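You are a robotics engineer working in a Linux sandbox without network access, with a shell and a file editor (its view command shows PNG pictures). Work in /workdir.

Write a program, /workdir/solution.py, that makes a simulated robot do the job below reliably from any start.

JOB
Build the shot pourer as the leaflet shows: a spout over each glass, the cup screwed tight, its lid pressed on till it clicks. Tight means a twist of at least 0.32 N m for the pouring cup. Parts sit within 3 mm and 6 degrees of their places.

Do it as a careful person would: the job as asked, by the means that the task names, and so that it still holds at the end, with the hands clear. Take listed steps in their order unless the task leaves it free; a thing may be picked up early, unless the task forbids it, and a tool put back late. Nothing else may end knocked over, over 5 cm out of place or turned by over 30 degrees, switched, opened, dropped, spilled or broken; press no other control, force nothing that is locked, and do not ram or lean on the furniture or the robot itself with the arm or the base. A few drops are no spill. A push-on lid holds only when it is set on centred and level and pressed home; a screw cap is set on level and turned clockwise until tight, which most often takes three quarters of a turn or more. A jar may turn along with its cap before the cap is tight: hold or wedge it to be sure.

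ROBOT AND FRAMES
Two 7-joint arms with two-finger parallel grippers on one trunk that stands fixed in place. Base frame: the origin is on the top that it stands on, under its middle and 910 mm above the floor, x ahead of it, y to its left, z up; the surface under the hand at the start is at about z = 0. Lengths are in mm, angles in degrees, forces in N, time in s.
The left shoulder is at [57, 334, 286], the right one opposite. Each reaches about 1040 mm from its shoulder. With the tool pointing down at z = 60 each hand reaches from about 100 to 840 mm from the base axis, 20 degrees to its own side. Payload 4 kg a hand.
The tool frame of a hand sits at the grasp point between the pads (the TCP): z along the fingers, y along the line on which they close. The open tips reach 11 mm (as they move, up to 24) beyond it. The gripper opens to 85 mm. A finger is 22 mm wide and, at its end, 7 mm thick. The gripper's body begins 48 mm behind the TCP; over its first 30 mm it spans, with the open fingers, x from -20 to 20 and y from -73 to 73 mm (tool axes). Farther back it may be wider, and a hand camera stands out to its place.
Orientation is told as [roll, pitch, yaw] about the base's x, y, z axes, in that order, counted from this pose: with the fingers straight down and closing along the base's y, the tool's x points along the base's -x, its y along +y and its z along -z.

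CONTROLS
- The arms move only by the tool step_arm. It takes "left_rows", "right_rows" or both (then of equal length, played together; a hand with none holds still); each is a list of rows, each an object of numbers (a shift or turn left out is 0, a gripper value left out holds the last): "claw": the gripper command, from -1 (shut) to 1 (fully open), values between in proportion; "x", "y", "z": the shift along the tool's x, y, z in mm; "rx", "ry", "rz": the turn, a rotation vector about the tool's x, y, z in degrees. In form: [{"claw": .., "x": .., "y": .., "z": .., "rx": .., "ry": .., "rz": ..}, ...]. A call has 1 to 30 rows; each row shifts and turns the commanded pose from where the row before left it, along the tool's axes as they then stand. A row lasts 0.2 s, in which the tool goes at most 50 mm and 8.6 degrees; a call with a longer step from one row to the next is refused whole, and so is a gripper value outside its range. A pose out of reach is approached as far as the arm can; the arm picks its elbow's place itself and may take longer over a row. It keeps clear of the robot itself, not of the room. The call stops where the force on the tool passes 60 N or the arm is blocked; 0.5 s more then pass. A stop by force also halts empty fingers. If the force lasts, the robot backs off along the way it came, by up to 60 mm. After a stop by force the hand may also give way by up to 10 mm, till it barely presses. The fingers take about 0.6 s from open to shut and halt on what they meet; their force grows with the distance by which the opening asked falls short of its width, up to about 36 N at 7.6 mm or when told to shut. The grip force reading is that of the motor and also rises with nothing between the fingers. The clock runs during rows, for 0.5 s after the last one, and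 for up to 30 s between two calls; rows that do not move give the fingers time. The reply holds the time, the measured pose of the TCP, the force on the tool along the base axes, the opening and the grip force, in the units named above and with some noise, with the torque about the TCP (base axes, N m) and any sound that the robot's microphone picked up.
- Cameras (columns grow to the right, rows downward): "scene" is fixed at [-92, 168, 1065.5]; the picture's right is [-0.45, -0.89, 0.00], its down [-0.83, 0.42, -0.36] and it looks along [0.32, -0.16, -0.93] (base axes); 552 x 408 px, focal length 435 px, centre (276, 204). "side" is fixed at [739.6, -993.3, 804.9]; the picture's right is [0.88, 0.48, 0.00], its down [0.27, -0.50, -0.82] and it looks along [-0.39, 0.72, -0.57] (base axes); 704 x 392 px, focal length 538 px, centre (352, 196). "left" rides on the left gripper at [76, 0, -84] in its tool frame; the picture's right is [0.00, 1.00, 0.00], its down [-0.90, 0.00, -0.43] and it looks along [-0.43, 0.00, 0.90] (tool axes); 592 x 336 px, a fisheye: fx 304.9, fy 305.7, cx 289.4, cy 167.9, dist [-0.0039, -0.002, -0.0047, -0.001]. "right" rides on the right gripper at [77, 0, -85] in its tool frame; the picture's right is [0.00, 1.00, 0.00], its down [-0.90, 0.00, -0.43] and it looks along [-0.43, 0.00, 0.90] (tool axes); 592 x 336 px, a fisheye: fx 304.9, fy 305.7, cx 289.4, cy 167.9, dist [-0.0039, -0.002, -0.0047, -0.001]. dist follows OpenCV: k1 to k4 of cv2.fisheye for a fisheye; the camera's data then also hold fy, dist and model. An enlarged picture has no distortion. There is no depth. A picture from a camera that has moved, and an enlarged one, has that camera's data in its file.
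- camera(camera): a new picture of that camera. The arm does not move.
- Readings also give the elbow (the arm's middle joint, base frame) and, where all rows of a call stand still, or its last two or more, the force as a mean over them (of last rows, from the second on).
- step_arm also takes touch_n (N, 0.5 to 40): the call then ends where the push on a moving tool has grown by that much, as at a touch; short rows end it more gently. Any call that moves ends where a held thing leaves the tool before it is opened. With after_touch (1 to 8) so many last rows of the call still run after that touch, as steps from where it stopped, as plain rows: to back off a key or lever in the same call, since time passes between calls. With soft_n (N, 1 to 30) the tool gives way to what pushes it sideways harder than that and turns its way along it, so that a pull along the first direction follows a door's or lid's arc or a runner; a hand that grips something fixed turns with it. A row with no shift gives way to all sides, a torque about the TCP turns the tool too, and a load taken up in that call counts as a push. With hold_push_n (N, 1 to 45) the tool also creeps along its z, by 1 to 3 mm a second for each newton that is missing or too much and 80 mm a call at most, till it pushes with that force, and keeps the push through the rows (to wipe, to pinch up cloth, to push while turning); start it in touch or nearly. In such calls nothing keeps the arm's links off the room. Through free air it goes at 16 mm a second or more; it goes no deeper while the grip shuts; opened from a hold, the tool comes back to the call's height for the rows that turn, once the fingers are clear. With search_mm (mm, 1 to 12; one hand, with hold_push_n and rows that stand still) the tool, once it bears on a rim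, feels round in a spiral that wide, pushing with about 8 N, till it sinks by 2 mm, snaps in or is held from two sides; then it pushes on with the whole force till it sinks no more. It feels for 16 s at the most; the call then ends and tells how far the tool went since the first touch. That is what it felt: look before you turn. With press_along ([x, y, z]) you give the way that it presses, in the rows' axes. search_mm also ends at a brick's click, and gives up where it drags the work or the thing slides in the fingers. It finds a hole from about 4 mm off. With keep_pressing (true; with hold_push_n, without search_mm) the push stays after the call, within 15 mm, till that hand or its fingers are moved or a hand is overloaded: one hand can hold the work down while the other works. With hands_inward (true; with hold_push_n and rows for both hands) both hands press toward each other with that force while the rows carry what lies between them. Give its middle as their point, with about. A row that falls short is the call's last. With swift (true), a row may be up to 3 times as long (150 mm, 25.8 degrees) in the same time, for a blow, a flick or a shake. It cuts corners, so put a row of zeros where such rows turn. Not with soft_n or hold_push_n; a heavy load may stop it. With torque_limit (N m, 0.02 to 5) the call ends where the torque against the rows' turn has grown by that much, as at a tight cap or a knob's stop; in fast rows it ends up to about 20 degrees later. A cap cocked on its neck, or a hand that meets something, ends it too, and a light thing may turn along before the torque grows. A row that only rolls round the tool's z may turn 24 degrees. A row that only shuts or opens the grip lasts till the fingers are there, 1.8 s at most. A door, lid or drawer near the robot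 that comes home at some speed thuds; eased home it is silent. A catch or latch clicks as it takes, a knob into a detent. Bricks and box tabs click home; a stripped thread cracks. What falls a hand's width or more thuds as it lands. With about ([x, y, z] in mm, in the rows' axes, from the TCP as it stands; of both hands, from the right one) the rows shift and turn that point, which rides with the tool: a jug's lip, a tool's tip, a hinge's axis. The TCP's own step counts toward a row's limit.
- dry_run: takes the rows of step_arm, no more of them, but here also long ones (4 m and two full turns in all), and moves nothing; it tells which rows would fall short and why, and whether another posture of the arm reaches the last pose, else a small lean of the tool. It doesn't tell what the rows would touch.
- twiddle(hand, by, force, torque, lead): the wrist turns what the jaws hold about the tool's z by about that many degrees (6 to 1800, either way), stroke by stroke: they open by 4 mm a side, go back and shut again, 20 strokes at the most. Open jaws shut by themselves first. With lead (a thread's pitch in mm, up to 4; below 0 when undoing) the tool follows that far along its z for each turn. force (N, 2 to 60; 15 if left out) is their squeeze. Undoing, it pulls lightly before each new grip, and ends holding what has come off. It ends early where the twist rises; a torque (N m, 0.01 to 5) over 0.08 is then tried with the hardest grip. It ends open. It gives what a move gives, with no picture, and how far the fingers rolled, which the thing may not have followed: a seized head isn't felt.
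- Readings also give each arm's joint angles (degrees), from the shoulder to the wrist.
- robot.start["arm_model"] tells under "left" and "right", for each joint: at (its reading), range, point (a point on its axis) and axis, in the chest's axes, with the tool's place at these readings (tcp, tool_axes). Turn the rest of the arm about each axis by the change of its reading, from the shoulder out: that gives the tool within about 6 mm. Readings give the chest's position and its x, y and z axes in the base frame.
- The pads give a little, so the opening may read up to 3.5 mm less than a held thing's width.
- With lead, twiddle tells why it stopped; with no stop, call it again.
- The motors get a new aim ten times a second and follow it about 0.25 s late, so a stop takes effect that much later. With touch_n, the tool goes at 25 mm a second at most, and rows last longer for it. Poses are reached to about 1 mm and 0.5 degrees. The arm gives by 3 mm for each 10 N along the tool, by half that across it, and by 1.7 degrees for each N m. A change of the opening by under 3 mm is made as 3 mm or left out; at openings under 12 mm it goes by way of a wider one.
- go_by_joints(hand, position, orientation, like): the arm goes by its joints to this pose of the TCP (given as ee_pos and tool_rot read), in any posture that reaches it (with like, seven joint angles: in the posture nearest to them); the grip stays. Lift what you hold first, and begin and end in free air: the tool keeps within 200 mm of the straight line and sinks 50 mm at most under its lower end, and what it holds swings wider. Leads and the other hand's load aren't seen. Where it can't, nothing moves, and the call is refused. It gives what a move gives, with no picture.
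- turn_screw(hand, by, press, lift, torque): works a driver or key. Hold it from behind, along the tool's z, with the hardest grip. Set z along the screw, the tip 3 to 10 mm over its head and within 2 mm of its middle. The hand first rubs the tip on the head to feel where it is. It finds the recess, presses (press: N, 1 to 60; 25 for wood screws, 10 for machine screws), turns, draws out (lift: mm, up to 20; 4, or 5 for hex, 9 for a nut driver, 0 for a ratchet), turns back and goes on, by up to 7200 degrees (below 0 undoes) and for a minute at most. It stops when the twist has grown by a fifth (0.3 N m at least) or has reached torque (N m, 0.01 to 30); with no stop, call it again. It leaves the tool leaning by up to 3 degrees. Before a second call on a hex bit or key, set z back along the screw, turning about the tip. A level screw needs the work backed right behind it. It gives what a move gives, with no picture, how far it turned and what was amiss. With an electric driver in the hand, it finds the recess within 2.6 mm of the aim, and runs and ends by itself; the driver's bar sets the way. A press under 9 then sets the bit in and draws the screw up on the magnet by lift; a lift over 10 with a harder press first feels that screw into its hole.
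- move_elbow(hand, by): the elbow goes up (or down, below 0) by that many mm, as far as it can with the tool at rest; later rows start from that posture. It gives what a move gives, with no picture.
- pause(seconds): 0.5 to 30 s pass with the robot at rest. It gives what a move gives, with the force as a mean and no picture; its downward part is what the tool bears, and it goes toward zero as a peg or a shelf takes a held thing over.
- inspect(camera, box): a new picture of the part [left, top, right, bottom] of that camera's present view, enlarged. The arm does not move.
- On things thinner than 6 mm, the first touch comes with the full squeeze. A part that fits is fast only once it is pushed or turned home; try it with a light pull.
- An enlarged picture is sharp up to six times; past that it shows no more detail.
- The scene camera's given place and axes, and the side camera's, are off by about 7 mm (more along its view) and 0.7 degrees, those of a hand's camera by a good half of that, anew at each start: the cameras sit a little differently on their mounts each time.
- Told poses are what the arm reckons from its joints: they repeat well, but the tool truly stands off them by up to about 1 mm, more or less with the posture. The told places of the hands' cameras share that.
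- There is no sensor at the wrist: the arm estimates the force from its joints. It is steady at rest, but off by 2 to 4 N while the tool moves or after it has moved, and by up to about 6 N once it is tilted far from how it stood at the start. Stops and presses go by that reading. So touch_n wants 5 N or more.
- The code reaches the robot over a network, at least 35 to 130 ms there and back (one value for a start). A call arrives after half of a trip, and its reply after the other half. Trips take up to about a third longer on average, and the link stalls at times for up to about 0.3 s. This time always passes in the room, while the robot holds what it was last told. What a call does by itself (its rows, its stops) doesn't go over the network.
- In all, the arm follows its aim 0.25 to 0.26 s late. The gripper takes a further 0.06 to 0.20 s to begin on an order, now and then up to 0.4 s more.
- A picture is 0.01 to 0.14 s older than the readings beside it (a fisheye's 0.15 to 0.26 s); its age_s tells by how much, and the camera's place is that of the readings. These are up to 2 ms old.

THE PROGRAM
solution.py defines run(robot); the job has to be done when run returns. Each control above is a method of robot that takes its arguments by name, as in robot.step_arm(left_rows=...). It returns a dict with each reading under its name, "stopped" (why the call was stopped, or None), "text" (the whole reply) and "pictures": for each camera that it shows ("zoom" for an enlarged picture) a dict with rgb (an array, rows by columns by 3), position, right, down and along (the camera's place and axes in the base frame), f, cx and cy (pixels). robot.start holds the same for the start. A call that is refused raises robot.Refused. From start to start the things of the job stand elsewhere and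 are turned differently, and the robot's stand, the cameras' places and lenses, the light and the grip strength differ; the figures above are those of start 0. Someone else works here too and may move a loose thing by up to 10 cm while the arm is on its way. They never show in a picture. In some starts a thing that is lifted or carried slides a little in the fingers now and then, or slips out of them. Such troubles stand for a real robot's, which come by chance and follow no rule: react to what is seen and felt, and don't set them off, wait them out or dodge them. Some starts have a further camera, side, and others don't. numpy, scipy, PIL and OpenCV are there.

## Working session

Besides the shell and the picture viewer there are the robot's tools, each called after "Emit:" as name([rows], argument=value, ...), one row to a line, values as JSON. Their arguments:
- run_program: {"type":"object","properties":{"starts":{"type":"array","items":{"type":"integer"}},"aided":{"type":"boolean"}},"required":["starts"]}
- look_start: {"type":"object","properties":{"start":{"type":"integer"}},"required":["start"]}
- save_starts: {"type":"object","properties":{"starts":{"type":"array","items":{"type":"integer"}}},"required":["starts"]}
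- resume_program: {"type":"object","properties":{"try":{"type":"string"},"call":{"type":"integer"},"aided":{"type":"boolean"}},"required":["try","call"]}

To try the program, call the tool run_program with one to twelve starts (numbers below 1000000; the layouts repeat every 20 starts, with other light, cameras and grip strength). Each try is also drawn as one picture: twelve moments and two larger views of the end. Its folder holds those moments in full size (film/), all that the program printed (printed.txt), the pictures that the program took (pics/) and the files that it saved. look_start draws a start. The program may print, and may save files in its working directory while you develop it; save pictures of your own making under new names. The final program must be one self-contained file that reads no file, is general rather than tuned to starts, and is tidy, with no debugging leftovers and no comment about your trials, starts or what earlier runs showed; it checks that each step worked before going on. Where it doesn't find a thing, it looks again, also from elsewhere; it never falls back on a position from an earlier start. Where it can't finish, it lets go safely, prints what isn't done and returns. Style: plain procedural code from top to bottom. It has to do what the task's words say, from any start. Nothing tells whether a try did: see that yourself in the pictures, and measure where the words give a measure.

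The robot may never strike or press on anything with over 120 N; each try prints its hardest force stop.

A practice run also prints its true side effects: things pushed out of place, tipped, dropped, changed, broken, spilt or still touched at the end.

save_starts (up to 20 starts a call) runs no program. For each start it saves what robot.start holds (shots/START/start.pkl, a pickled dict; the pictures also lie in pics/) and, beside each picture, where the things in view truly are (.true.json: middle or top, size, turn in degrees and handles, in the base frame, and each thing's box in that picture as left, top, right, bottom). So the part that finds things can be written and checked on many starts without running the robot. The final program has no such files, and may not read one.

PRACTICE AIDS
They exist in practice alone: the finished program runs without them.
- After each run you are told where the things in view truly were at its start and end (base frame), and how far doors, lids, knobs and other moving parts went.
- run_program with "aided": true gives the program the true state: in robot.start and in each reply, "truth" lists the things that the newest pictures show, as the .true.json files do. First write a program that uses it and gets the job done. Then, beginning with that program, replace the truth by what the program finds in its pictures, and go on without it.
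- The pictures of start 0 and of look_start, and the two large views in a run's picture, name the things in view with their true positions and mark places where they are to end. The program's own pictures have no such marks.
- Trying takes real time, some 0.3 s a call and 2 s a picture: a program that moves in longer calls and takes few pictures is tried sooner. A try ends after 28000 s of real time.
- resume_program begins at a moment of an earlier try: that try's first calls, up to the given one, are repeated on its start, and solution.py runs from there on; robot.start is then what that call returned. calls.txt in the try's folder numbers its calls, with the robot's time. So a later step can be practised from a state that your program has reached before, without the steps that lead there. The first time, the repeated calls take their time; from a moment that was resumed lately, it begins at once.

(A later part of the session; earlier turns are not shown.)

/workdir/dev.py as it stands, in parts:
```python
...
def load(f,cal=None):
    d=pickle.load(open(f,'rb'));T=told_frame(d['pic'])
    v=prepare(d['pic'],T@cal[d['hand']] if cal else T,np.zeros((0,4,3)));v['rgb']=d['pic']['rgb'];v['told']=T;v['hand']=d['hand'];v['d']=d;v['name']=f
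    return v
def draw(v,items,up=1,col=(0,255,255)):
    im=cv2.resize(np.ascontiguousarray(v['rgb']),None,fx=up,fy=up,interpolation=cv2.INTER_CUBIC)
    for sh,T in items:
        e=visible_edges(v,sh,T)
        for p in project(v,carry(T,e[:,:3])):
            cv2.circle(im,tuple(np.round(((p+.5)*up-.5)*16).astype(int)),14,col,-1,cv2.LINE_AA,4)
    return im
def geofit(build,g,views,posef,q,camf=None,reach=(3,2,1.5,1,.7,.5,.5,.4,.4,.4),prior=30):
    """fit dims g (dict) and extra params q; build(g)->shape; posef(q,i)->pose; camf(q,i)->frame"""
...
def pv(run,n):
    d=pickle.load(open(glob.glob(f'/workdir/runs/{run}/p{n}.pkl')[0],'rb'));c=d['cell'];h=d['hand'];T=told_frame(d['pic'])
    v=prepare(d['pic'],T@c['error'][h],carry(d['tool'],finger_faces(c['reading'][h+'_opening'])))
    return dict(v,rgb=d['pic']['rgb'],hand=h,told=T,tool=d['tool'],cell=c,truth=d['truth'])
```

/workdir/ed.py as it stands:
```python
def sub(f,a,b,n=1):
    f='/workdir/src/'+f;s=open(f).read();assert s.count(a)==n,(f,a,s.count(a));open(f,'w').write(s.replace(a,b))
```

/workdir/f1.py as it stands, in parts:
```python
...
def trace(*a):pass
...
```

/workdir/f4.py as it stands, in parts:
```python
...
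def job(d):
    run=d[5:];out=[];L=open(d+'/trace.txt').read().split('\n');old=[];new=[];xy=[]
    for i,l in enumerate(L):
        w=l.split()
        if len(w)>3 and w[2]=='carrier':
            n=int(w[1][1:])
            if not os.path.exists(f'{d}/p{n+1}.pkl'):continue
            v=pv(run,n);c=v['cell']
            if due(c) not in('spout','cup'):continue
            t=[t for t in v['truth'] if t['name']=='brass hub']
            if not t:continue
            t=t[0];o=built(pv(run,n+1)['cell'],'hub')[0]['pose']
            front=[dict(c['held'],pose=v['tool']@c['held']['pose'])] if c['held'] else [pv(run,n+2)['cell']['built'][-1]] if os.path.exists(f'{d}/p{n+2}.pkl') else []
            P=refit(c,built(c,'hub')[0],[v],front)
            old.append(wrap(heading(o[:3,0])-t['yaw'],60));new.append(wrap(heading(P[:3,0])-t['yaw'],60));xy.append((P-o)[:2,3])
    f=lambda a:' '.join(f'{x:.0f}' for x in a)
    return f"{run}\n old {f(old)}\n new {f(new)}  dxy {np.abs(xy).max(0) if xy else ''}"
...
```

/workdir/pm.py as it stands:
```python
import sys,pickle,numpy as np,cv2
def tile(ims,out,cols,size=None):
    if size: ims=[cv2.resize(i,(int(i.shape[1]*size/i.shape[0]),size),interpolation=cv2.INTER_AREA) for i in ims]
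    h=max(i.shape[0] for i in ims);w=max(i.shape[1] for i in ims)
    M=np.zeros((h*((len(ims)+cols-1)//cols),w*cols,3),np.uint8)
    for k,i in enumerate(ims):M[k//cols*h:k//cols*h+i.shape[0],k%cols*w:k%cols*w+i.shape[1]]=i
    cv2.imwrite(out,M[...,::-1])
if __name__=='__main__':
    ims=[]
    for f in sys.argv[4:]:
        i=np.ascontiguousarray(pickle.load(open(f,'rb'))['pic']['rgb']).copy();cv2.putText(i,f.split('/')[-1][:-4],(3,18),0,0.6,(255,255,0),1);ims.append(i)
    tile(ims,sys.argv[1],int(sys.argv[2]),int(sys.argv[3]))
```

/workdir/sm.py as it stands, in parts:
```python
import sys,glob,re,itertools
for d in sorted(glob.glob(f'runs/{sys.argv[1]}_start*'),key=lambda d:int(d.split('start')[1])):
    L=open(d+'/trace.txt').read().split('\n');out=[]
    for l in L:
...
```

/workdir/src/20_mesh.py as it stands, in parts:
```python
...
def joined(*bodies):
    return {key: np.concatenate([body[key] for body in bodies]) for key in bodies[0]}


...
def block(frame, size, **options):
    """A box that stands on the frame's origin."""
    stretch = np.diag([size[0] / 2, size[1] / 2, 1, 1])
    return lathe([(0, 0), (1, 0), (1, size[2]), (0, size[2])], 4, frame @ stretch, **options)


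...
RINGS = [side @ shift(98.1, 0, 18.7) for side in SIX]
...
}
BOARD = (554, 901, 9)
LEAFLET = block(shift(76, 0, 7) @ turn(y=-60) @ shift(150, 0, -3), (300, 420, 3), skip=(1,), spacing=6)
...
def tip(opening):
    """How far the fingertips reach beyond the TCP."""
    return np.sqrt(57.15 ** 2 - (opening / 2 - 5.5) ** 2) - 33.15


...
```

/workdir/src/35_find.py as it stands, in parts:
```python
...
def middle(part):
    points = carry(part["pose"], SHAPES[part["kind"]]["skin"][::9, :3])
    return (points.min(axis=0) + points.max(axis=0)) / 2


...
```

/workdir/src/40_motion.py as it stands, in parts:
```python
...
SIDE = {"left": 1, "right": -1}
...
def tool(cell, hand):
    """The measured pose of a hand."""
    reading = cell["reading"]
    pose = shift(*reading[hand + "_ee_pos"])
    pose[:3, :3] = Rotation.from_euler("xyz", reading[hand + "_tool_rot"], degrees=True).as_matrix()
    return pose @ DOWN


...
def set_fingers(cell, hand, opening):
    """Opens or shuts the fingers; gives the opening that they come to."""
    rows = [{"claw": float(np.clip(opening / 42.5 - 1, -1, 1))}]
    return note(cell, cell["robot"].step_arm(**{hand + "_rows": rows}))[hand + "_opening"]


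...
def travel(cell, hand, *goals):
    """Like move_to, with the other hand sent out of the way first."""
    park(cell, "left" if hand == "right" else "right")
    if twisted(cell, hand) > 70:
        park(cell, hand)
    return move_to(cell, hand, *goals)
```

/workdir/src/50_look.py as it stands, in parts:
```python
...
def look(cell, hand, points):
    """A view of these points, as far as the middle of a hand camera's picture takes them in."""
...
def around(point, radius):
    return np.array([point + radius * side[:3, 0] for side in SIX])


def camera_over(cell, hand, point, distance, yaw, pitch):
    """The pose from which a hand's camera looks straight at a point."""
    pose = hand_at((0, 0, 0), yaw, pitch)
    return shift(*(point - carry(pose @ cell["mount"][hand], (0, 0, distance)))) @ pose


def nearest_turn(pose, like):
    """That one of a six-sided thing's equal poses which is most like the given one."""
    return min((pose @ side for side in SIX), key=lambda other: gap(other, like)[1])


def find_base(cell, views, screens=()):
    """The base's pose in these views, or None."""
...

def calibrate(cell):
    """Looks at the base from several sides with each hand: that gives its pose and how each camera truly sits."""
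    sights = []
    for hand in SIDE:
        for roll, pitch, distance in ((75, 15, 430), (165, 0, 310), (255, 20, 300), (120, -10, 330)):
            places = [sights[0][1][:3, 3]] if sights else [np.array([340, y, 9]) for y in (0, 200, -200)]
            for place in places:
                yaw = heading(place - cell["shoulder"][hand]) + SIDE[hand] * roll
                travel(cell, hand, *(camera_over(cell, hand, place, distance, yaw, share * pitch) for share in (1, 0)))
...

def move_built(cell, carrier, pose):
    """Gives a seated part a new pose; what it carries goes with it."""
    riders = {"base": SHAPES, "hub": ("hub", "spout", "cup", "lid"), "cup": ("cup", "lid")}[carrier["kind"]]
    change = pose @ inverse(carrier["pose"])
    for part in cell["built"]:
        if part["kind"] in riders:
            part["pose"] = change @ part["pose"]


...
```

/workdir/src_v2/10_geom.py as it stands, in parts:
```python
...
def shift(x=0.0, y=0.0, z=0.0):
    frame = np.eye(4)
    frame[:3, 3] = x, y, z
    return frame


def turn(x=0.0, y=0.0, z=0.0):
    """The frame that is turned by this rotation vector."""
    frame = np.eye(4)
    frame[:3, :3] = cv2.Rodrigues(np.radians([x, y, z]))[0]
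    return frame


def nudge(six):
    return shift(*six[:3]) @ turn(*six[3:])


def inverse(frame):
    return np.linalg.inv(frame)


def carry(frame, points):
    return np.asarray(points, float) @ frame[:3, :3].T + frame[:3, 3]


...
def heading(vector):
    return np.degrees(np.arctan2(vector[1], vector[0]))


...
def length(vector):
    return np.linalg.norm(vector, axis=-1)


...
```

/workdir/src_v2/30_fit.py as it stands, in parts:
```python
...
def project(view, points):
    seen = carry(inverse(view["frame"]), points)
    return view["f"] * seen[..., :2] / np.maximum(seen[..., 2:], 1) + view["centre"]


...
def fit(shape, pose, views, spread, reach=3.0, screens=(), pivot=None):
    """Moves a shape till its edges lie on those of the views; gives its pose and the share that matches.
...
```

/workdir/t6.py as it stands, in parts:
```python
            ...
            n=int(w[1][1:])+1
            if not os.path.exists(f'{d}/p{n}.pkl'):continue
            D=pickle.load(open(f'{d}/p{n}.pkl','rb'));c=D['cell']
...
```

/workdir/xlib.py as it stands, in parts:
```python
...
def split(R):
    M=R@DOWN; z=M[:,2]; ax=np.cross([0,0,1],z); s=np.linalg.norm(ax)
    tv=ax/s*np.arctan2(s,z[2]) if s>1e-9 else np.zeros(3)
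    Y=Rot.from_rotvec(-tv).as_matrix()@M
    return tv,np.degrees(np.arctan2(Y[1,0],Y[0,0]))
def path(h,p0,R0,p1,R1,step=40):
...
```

View /workdir/v/b.png

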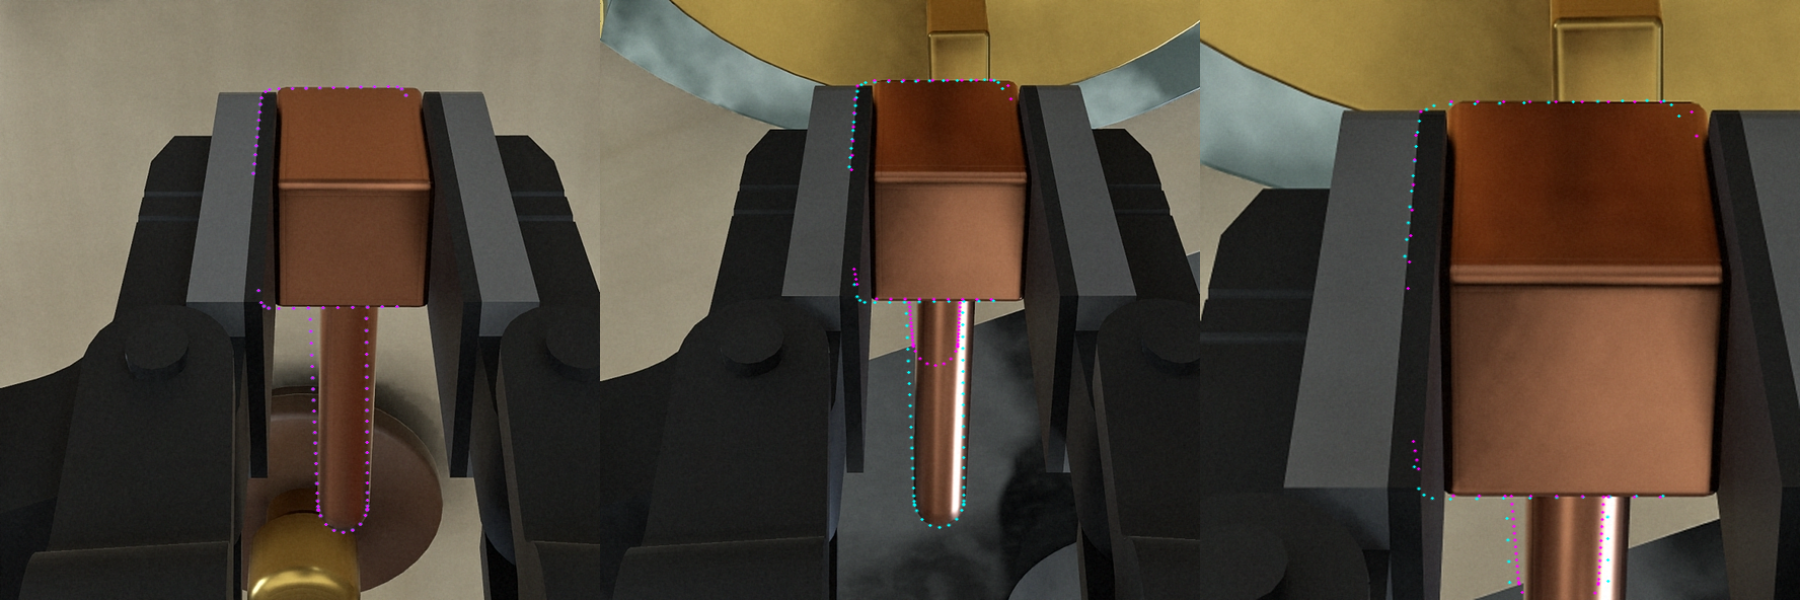

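```bash
cd /workdir && cat > f5.py <<'E'
from dev import *
import os,re
for d in sorted(glob.glob(f'runs/{sys.argv[1]}_start*')):
    L=open(d+'/trace.txt').read().split('\n');E={h:{'held':[],'close':[],'high':[],'y':[]} for h in SIDE}
    cal=[l for l in L if ' cal ' in l][0]
    for l in L:
        w=l.split()
        if len(w)>3 and w[2] in('held','close','high') and ' e[' in l:
            n=int(w[1][1:])
            if n>150 or not os.path.exists(f'{d}/p{n+1}.pkl'):continue
            D=pickle.load(open(f'{d}/p{n}.pkl','rb'));e=np.array([float(x) for x in l.split(' e[')[1].split(']')[0].split()])
            if length(e)<8:E[D['hand']][w[2]].append(e@D['tool'][:3,:3])
            if w[2]=='held':
                h=pickle.load(open(f'{d}/p{n+1}.pkl','rb'))['cell']['held']
                if h and h['grip']['seats']:E[D['hand']]['y'].append(h['pose'][1,3])
    print(d[5:],re.sub(r'\s+',' ',cal.split('cal')[1]))
    for h in SIDE:print('   ',h,*[f"{k}{np.median(v,0).round(1)}" for k,v in E[h].items() if v])
E
python f5.py 020; python f5.py 019 | grep -v start
```

```text
020_start43  8 [337.49 -31.01 2.41 29.97 -1.01 2.45 2.39 0.71 -0.69 0.23 -1.4 3.59 4.43 -0.03 0.46 0.15] 0.7
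    left held[-0.3  2.2 -4. ] close[ 0.   1.9 -2.9] high[ 0.6  1.7 -2.8] y0.7
    right held[-0.7 -1.9 -3.1] close[-0.5  0.4 -2.8] high[-0.6  0.4 -2.4] y-1.2
020_start46  8 [338.58 19.54 0.6 30.2 -2.04 0.68 -3.1 0.31 -0.62 0.05 2.45 -1.09 -6.45 -0.12 0.02 0.1 ] 0.34
    left held[-0.2  1.1 -1.1] close[ 0.1  0.9 -1. ] high[ 0.2  0.9 -0.3] y0.1
    right held[-1.3 -1.  -1.2] close[-0.7 -0.2 -0.7] high[-0.5 -0.4 -0.3] y-1.6
020_start47  8 [329.79 -42.04 -0.25 27.24 0.08 0.77 -6.57 0.04 -0.15 -0.36 -3.83 0.55 2.96 0.21 -0.2 0.44] 0.31
    left held[-0.1  0.7 -0.4] close[-0.4  0.9 -0.3] high[-0.2  0.4  0.7] y-0.4
    right close[-0.1 -1.2 -0.4] high[ 0.  -1.2  0.7]
020_start50  8 [338.1 -79.95 0.04 30.05 0.62 -0.97 -13.97 0.28 0.19 0.15 0.89 2.6 5.5 -0.07 -0.45 -0.16] 0.72
    left held[-0.4  0.4 -1.5] close[-0.   0.6 -1.3] high[ 0.4  0.7 -1. ] y0.6
    right held[-0.3  1.8  0.2] close[ 0.4 -0.6 -0. ] high[ 0.3 -1.2  0.4] y1.2
020_start54  8 [356.66 -71.56 -0.2 37.74 -0.9 -0.08 -7.14 0.12 0.13 0.04 -2.62 -1.62 3.71 -0.28 -0.3 0.02] 0.38
    left held[-1.2 -1.  -0.3] close[-1.6 -0.7 -0.7] high[-0.9 -0.9 -0.5] y0.5
    right held[1.8 1.2 1.1] close[ 1.3  0.6 -0. ] high[1.4 0.4 0.5] y2.3
020_start55  8 [338.8 -28.96 0.65 29.85 1.57 -3.48 -0.04 0.58 -0.03 0.03 0.06 -2.69 -2.57 -0.29 0.19 -0.07] 0.57
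    left held[-1.3 -0.  -2. ] close[-1.2 -0.3 -1.3] high[-0.7  0.2 -1.9] y0.9
    right held[ 0.2 -0.4  0.1] close[-0.1  0.3 -0.4] high[-0.1 -0.3  0. ] y1.7
020_start56  8 [339.35 70.14 -0.14 30.03 -1. -0.14 -1.86 0.49 -0.03 -0.05 2.41 -3.27 -0.11 0.04 -0.03 -0.14] 0.44
    left held[-0.5  0.4 -0.7] close[-0.2  0.4 -0.6] high[ 0.5  0.5 -0.3] y1.0
    right held[ 1.2 -0.1  0.4] close[ 0.8 -0.4  0.1] high[ 0.6 -0.2 -0.1] y0.9
020_start57  8 [339.38 20.84 0.35 30.08 -2.86 0.76 7.31 0.66 -0.33 0.22 0.96 -3.64 -1.5 -0.81 0.23 -0.14] 0.42
    left held[-0.9  0.5 -1.1] close[-0.9  0.5 -1.3] high[-0.8  0.4 -0.6] y1.2
    right held[ 0.9 -0.7 -0.5] close[ 0.4 -0.4 -0.3] high[ 1.5  0.2 -0.3] y1.3
    left held[ 0.7  0.1 -0.5] close[ 0.5  0.3 -0.9] high[ 0.7  1.  -0.8] y-0.2
    right held[ 0.1  0.1 -0.8] close[-0.7  1.2 -0.5] high[-0.5  1.6 -0.4] y0.2
    left held[-0.5 -0.8 -0.9] close[-0.5 -0.9 -0.9] high[-0.3 -0.4  0.1] y-0.3
    right held[-0.3  0.6  1.2] close[-0.   0.9  0.9] high[-0.7  0.5  0.8] y2.0
    left held[-0.7  1.7 -2.9] close[-0.4  1.7 -3.1] high[ 0.   1.7 -2.5] y1.1
    right held[-0.9 -1.3 -3.3] close[-0.9 -0.9 -3.1] high[-0.8 -0.6 -2.3] y-1.1
    left held[ 0.7 -0.5  0.8] close[ 0.8 -0.4 -0.2] high[0.8 0.1 0.1] y-0.7
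    right held[-0.7  0.3 -0.5] close[-0.7  0.8 -0.2] high[0.2 1.2 0.2] y-1.2
    left held[-1.3  0.9 -1.9] close[-1.3  1.3 -1.2] high[-0.7  1.2 -1.1] y1.0
    right held[ 1.9 -0.8 -1.7] close[ 0.7 -1.4 -1.2] high[-0.3 -1.6 -3.1] y0.7
    left held[ 0.3  0.2 -0.8] close[ 0.4  0.2 -0.6] high[ 0.7  0.1 -0.5] y-0.4
    right held[-0.4  0.2 -1. ] close[-0.7  0.5 -0.5] high[-0.4  0.5  0.2] y-1.2
    left held[ 0.2 -0.4 -0.6] close[-0.3 -0.2 -0.6] high[-0.2 -0.2  0.1] y1.2
    right held[ 0.4 -1.  -1.5] close[-0.  -0.7 -1.4] high[-0.1 -0.5 -0.4] y1.2
    left held[ 1.7 -0.3  0.3] close[ 1.5 -0.4  0.3] high[1.4 0.  0.1] y-0.3
    right
```

```bash
cd /workdir && python - <<'E'
from dev import *
import PIL.Image as I
ims=[]
def pads(w,t=7.0,end=None):
    e=tip(w) if end is None else end
    return joined(*(block(shift(0,s*(w/2+t/2),e-37.5),(22,t,37.5),spacing=1.5) for s in(1,-1)))
for run,n in (('020_start56',1),('020_start54',7)):
    v=pv(run,n);v['fingers']=np.zeros((0,4,3));print(v['rgb'].shape,v['f'],v['cell']['reading'][v['hand']+'_opening'])
    v['frame']=v['told']@pv(run,20)['cell']['error'][v['hand']]
    im=draw(v,[(pads(85.1),v['tool'])]);ims.append(cv2.resize(im,None,fx=760/im.shape[1],fy=760/im.shape[1]))
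h=max(i.shape[0] for i in ims);I.fromarray(np.hstack([np.pad(i,((0,h-i.shape[0]),(0,0),(0,0))) for i in ims])).save('v/b.png')
E
```

```text
(592, 592, 3) 399.4 85.1
(592, 592, 3) 512.6 85.2
```

View /workdir/v/b.png

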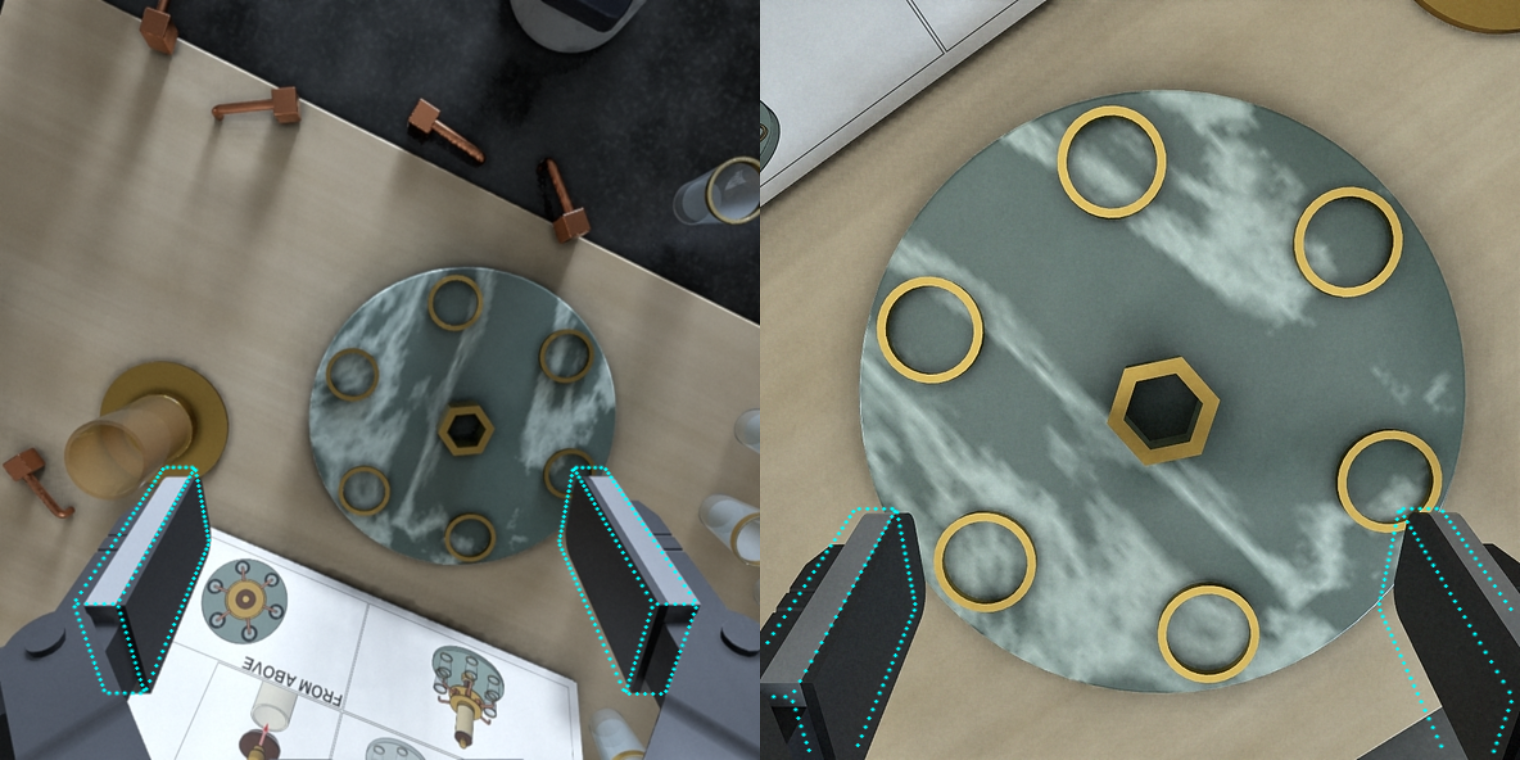

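```bash
cd /workdir && cat > f6.py <<'E'
from dev import *
import PIL.Image as I
def pads(g,w=85.1):
    e=tip(w);out=[]
    for s in(1,-1):
        out+=[block(shift(0,s*(w/2+g['s']/2),e-g['L']),(2*g['a'],g['s'],g['L']),spacing=1.5),
              block(shift(0,s*(w/2+g['s']+g['t']/2),e-g['L']),(2*g['a'],g['t'],g['L']),spacing=1.5)]
    return joined(*out)
g=dict(s=1.3,t=6.3,L=37.5,a=11.)
V=[];Q=[]
for d in sorted(glob.glob('runs/020_start*')):
    run=d[5:];err=pv(run,20)['cell']['error']
    for n in (1,5):
        v=pv(run,n);v['fingers']=np.zeros((0,4,3));v['frame']=v['told']@err[v['hand']]
        P,s=max((fit(pads(g),v['tool']@shift(0,y,z),[v],(3,3,3,.01,.01,.01),3.0) for y in(-2,0,2) for z in(-3,0,3)),key=lambda r:r[1])
        print(run[9:],n,round(s,2),(inverse(v['tool'])@P)[:3,3].round(1),end=' | ');v['P']=P
        if s>.45:V.append(v)
print()
g,q=geofit(pads,g,V,lambda q,i:V[i]['P']@shift(*q[3*i:3*i+3]),np.zeros(3*len(V)),reach=(1,.7,.5,.5,.4,.4),prior=3)
ims=[]
for i in (0,3,5,8):
    v=V[i];T=v['P']@shift(*q[3*i:3*i+3]);im=draw(v,[(pads(g),T)],up=3);px=(project(v,carry(T,(0,-46,-8)))*3).astype(int)
    im=np.pad(im,((300,300),(300,300),(0,0)));ims.append(im[px[1]:px[1]+600,px[0]+100:px[0]+500])
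I.fromarray(np.hstack(ims)).save('v/b.png')
E
python f6.py
```

```text
43 1 0.68 [ 0.7  1.5 -2.8] | 43 5 0.76 [ 2.  -1.1 -1.9] | 46 1 0.64 [ 1.3  0.6 -0.5] | 46 5 0.66 [ 1.4 -1.5 -0.6] | 47 1 0.63 [ 1.1 -0.2  0.9] | 47 5 0.71 [ 2.1 -0.2  0.1] | 50 1 0.64 [ 0.1  0.7 -0.9] | 50 5 0.68 [2.  1.2 0.7] | 54 1 0.64 [-0.4  0.2  0.5] | 54 5 0.67 [1.6 2.5 0.1] | 55 1 0.64 [-0.1  0.9 -1.3] | 55 5 0.67 [2.5 1.9 0.5] | 56 1 0.64 [ 0.1  1.1 -0.2] | 56 5 0.64 [2.1 0.9 1.5] | 57 1 0.68 [ 0.3  1.4 -0.5] | 57 5 0.61 [1.5 1.6 0.5] | 
{'s': 1.53, 't': 5.14, 'L': 37.11, 'a': 10.83} [-0.08  0.01 -0.21 -0.03 -0.    0.01 -0.13  0.   -0.17 -0.17  0.   -0.04 -0.1  -0.01 -0.16] rms 0.073
```

View /workdir/v/b.png

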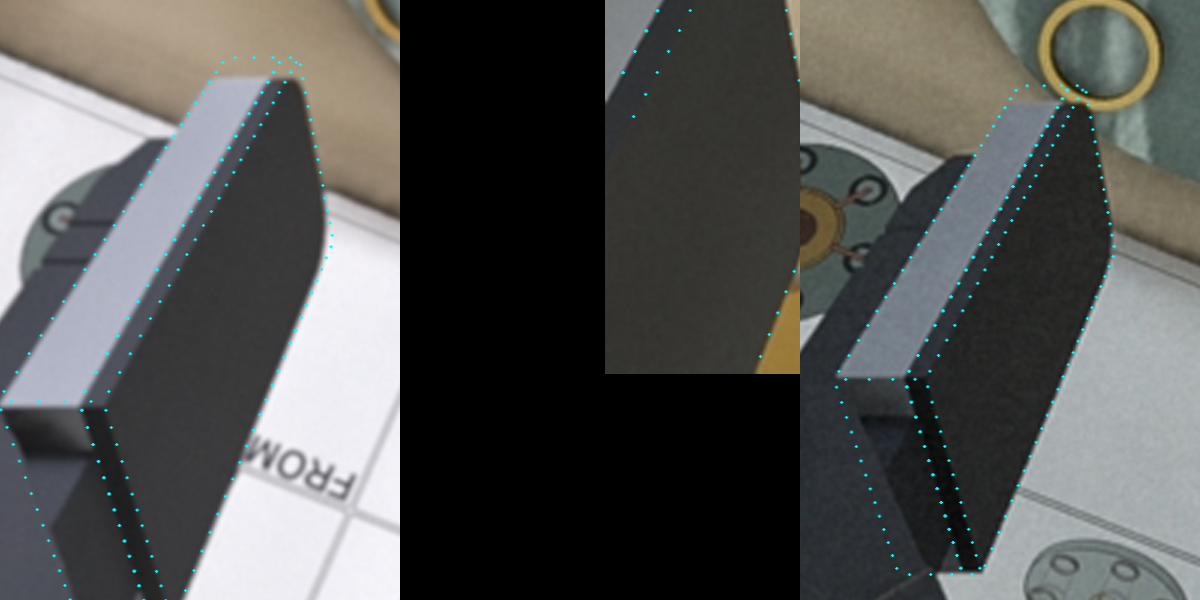

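```bash
cd /workdir && python - <<'E'
from ed import sub
sub('20_mesh.py','''BOARD = (554''','''OPEN_PADS = joined(*(block(shift(0, side * (42.55 + inset + thickness / 2), -26.4), (21.7, thickness, 32), skip=(2,), spacing=1.5)
                     for side in (1, -1) for inset, thickness in ((0, 1.5), (1.5, 5.15))))
BOARD = (554''')
s=open('src/50_look.py').read()
a=s.index('def calibrate');b=s.index('def move_built')
s=s[:a]+'''def solve_mounts(cell, sights, pads):
    """Finds the base's pose, and how each camera truly sits, from sights of the base and of the pads' middle."""
    marks = np.array([ring[:3, 3] for ring in RINGS] + [(0, 0, 40)])

    def unpack(numbers):
        base = shift(*numbers[:2], BOARD[2] + numbers[2]) @ turn(z=numbers[3])
        return base, {"left": nudge(numbers[4:10]), "right": nudge(numbers[10:])}

    def misses(numbers):
        base, errors = unpack(numbers)
        pixels = [project(dict(view, frame=view["told"] @ errors[view["hand"]]), carry(base, marks))
                  - project(view, carry(pose, marks)) for view, pose in sights]
        near = [carry(cell["mount"][hand] @ errors[hand], seen) - PADS_MIDDLE for hand, seen in pads.items()]
        return np.r_[np.ravel(pixels), 8 * np.ravel(near), numbers[2] / 0.5, numbers[4:] / np.tile((4, 4, 7, 0.4, 0.4, 0.4), 2)]

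    first = sights[0][1]
    result = least_squares(misses, np.r_[first[:2, 3], 0, heading(first[:3, 0]), np.zeros(12)], loss="soft_l1")
    base, cell["error"] = unpack(result.x)
    trace('cal',len(sights),result.x.round(2),np.std(result.fun).round(2))
    return base


def calibrate(cell):
    """Looks with each hand at the base from several sides, and at its own open fingers."""
    sights, fingers, pads = [], {}, {}
    for hand in SIDE:
        set_fingers(cell, hand, 85)
        for roll, pitch, distance in ((75, 15, 430), (165, 0, 310), (255, 20, 300), (120, -10, 330)):
            places = [sights[0][1][:3, 3]] if sights else [np.array([340, y, 9]) for y in (0, 200, -200)]
            for place in places:
                yaw = heading(place - cell["shoulder"][hand]) + SIDE[hand] * roll
                travel(cell, hand, *(camera_over(cell, hand, place, distance, yaw, share * pitch) for share in (1, 0)))
                view = look(cell, hand, around(place, 135 if sights else 300))
                pose = find_base(cell, [view])
                if pose is not None:
                    sights.append((view, nearest_turn(pose, sights[0][1] if sights else pose)))
                    break
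        if sum(view["hand"] == hand for view, _ in sights) < 2:
            raise RuntimeError("the marble base isn't to be seen")
        fingers[hand] = look(cell, hand, carry(tool(cell, hand), OPEN_PADS["skin"][:, :3]))
    solve_mounts(cell, sights, pads)
    for hand, view in fingers.items():
        view = dict(view, frame=view["told"] @ cell["error"][hand], fingers=view["fingers"][:0])
        starts = [view["tool"] @ shift(x, y, z) for x in (-1.5, 1.5) for y in (-2, 0, 2) for z in (-3, 0, 3)]
        fits = [fit(OPEN_PADS, start, [view], (3, 3, 3, 0.01, 0.01, 0.01), 2.0) for start in starts]
        pose, score = max(fits, key=lambda result: result[1])
        trace('pads',hand,round(score,2),(inverse(view['tool'])@pose)[:3,3].round(1))
        if score > 0.45:
            pads[hand] = carry(inverse(view["frame"]) @ pose, PADS_MIDDLE)
    cell["built"] = [{"kind": "base", "pose": solve_mounts(cell, sights, pads), "score": 1}]


'''+s[b:]
open('src/50_look.py','w').write(s)
sub('20_mesh.py','''BOARD = (554''','''PADS_MIDDLE = (0, 0, -12)
BOARD = (554''')
E
cat > f7.py <<'E'
from dev import *
import dev;dev.trace=lambda *a:print('   ',*a)
for d in sorted(glob.glob('runs/020_start*')):
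    run=d[5:];c=pv(run,1)['cell'];sights=[];pads={};V=[pv(run,n) for n in range(1,9)]
    for v in V:
        p=find_base(c,[v]);sights.append((v,nearest_turn(p,sights[0][1] if sights else p)))
    print(run);solve_mounts(c,sights,pads)
    for hand,view in (('left',V[0]),('right',V[4])):
        view = dict(view, frame=view["told"] @ c["error"][hand], fingers=view["fingers"][:0])
        starts = [view["tool"] @ shift(x, y, z) for x in (-1.5, 1.5) for y in (-2, 0, 2) for z in (-3, 0, 3)]
        fits = [fit(OPEN_PADS, start, [view], (3, 3, 3, 0.01, 0.01, 0.01), 2.0) for start in starts]
        pose, score = max(fits, key=lambda result: result[1])
        print('    pads',hand,round(score,2),(inverse(view['tool'])@pose)[:3,3].round(1),end='')
        pads[hand] = carry(inverse(view["frame"]) @ pose, PADS_MIDDLE)
    print();solve_mounts(c,sights,pads)
E
python f7.py
```

```text
020_start43
    cal 8 [337.49 -31.01   2.41  29.97  -1.01   2.45   2.39   0.71  -0.69   0.23  -1.4    3.59   4.43  -0.03   0.46   0.15] 0.7
    pads left 0.87 [ 0.6  1.5 -3.4]    pads right 0.94 [ 2.  -1.1  0. ]
    cal 8 [337.37 -31.06   1.46  30.07  -3.14   1.62   5.31   0.64  -0.29   0.22  -0.15   5.96   5.     0.42   0.24  -0.01] 1.03
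020_start46
    cal 8 [338.58  19.54   0.6   30.2   -2.04   0.68  -3.1    0.31  -0.62   0.05   2.45  -1.09  -6.45  -0.12   0.02   0.1 ] 0.34
    pads left 0.87 [ 1.2  0.6 -1. ]    pads right 0.89 [ 1.1 -1.4 -0. ]
    cal 8 [338.49  19.45   0.28  30.17  -2.85   1.62  -1.94   0.51  -0.46   0.13   4.34   0.21  -6.14   0.1   -0.3    0.06] 0.56
020_start47
    cal 8 [329.79 -42.04  -0.25  27.24   0.08   0.77  -6.57   0.04  -0.15  -0.36  -3.83   0.55   2.96   0.21  -0.2    0.44] 0.31
    pads left 0.81 [ 1.  -0.2  0.4]    pads right 0.94 [ 1.9 -0.2  0. ]
    cal 8 [329.6  -42.07  -0.21  27.28   0.23   2.29  -6.66   0.3   -0.16  -0.4   -3.59   2.65   3.41   0.57  -0.26   0.38] 0.54
020_start50
    cal 8 [338.1  -79.95   0.04  30.05   0.62  -0.97 -13.97   0.28   0.19   0.15   0.89   2.6    5.5   -0.07  -0.45  -0.16] 0.72
    pads left 0.84 [-0.1  0.7 -1.4]    pads right 0.98 [2.3 1.4 0. ]
    cal 8 [337.98 -79.79  -0.22  29.97  -0.27  -1.91 -12.67   0.11   0.35   0.26  -0.89   4.59   5.93   0.31  -0.16  -0.05] 1.03
020_start54
    cal 8 [356.66 -71.56  -0.2   37.74  -0.9   -0.08  -7.14   0.12   0.13   0.04  -2.62  -1.62   3.71  -0.28  -0.3    0.02] 0.38
    pads left 0.84 [-0.6  0.1 -0.1]    pads right 0.88 [1.6 2.6 0. ]
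    cal 8 [356.58 -71.35  -0.17  37.66  -1.05  -0.93  -7.19  -0.05   0.17   0.14  -5.61   0.11   4.1    0.03   0.22   0.17] 0.72
020_start55
    cal 8 [338.8  -28.96   0.65  29.85   1.57  -3.48  -0.04   0.58  -0.03   0.03   0.06  -2.69  -2.57  -0.29   0.19  -0.07] 0.57
    pads left 0.9 [-0.3  0.9 -1.8]    pads right 0.94 [ 2.5  1.9 -3. ]
    cal 8 [339.02 -28.79  -0.5   29.9    0.38  -4.84   1.54   0.41   0.16   0.    -2.5   -1.8    0.73  -0.07   0.61  -0.06] 1.06
020_start56
    cal 8 [339.35  70.14  -0.14  30.03  -1.    -0.14  -1.86   0.49  -0.03  -0.05   2.41  -3.27  -0.11   0.04  -0.03  -0.14] 0.44
    pads left 0.88 [-0.1  1.1 -0.7]    pads right 0.93 [1.9 1.1 3. ]
    cal 8 [339.05  70.28   0.66  30.19  -2.69  -0.85  -1.17   0.29   0.29  -0.16   0.9    0.71  -2.27   0.69   0.2   -0.26] 0.8
020_start57
    cal 8 [339.38  20.84   0.35  30.08  -2.86   0.76   7.31   0.66  -0.33   0.22   0.96  -3.64  -1.5   -0.81   0.23  -0.14] 0.42
    pads left 0.9 [ 0.2  1.4 -1. ]    pads right 0.77 [ 1.3  1.6 -0. ]
    cal 8 [339.3   21.05   0.08  30.11  -4.69   0.38   8.32   0.59   0.     0.26  -1.19  -1.97  -1.17  -0.5    0.57  -0.1 ] 0.6
```

```bash
cd /workdir && ls && wc -l src/*.py
```

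```text
__pycache__
build.sh
c1.py
c2.py
c3.py
c4.py
c5.py
c6.py
c7.py
c8.py
c9.py
cal0.pkl
cal_s.pkl
callno.sh
dev.py
ed.py
f1.py
f2.py
f3.py
f4.py
f5.py
f6.py
f7.py
g1.py
g2.py
g3.py
g4.py
g5.py
mont.py
old_mesh.py
pics
pm.py
r9.sh
runs
shots
sm.py
solution.py
src
src_v1
src_v2
start0
sv.py
t1.py
t2.py
t3.py
t4.py
t5.py
t6.py
t7.py
t8.py
t9.py
v
x1.py
x2.py
x3.py
x4.py
x5.py
x6.py
xhead.py
xlib.py
   21 src/05_debug.py
   66 src/10_geom.py
  133 src/20_mesh.py
  121 src/30_fit.py
  218 src/35_find.py
  261 src/40_motion.py
  192 src/50_look.py
  171 src/60_plan.py
  301 src/70_work.py
   74 src/90_run.py
 1558 total
```

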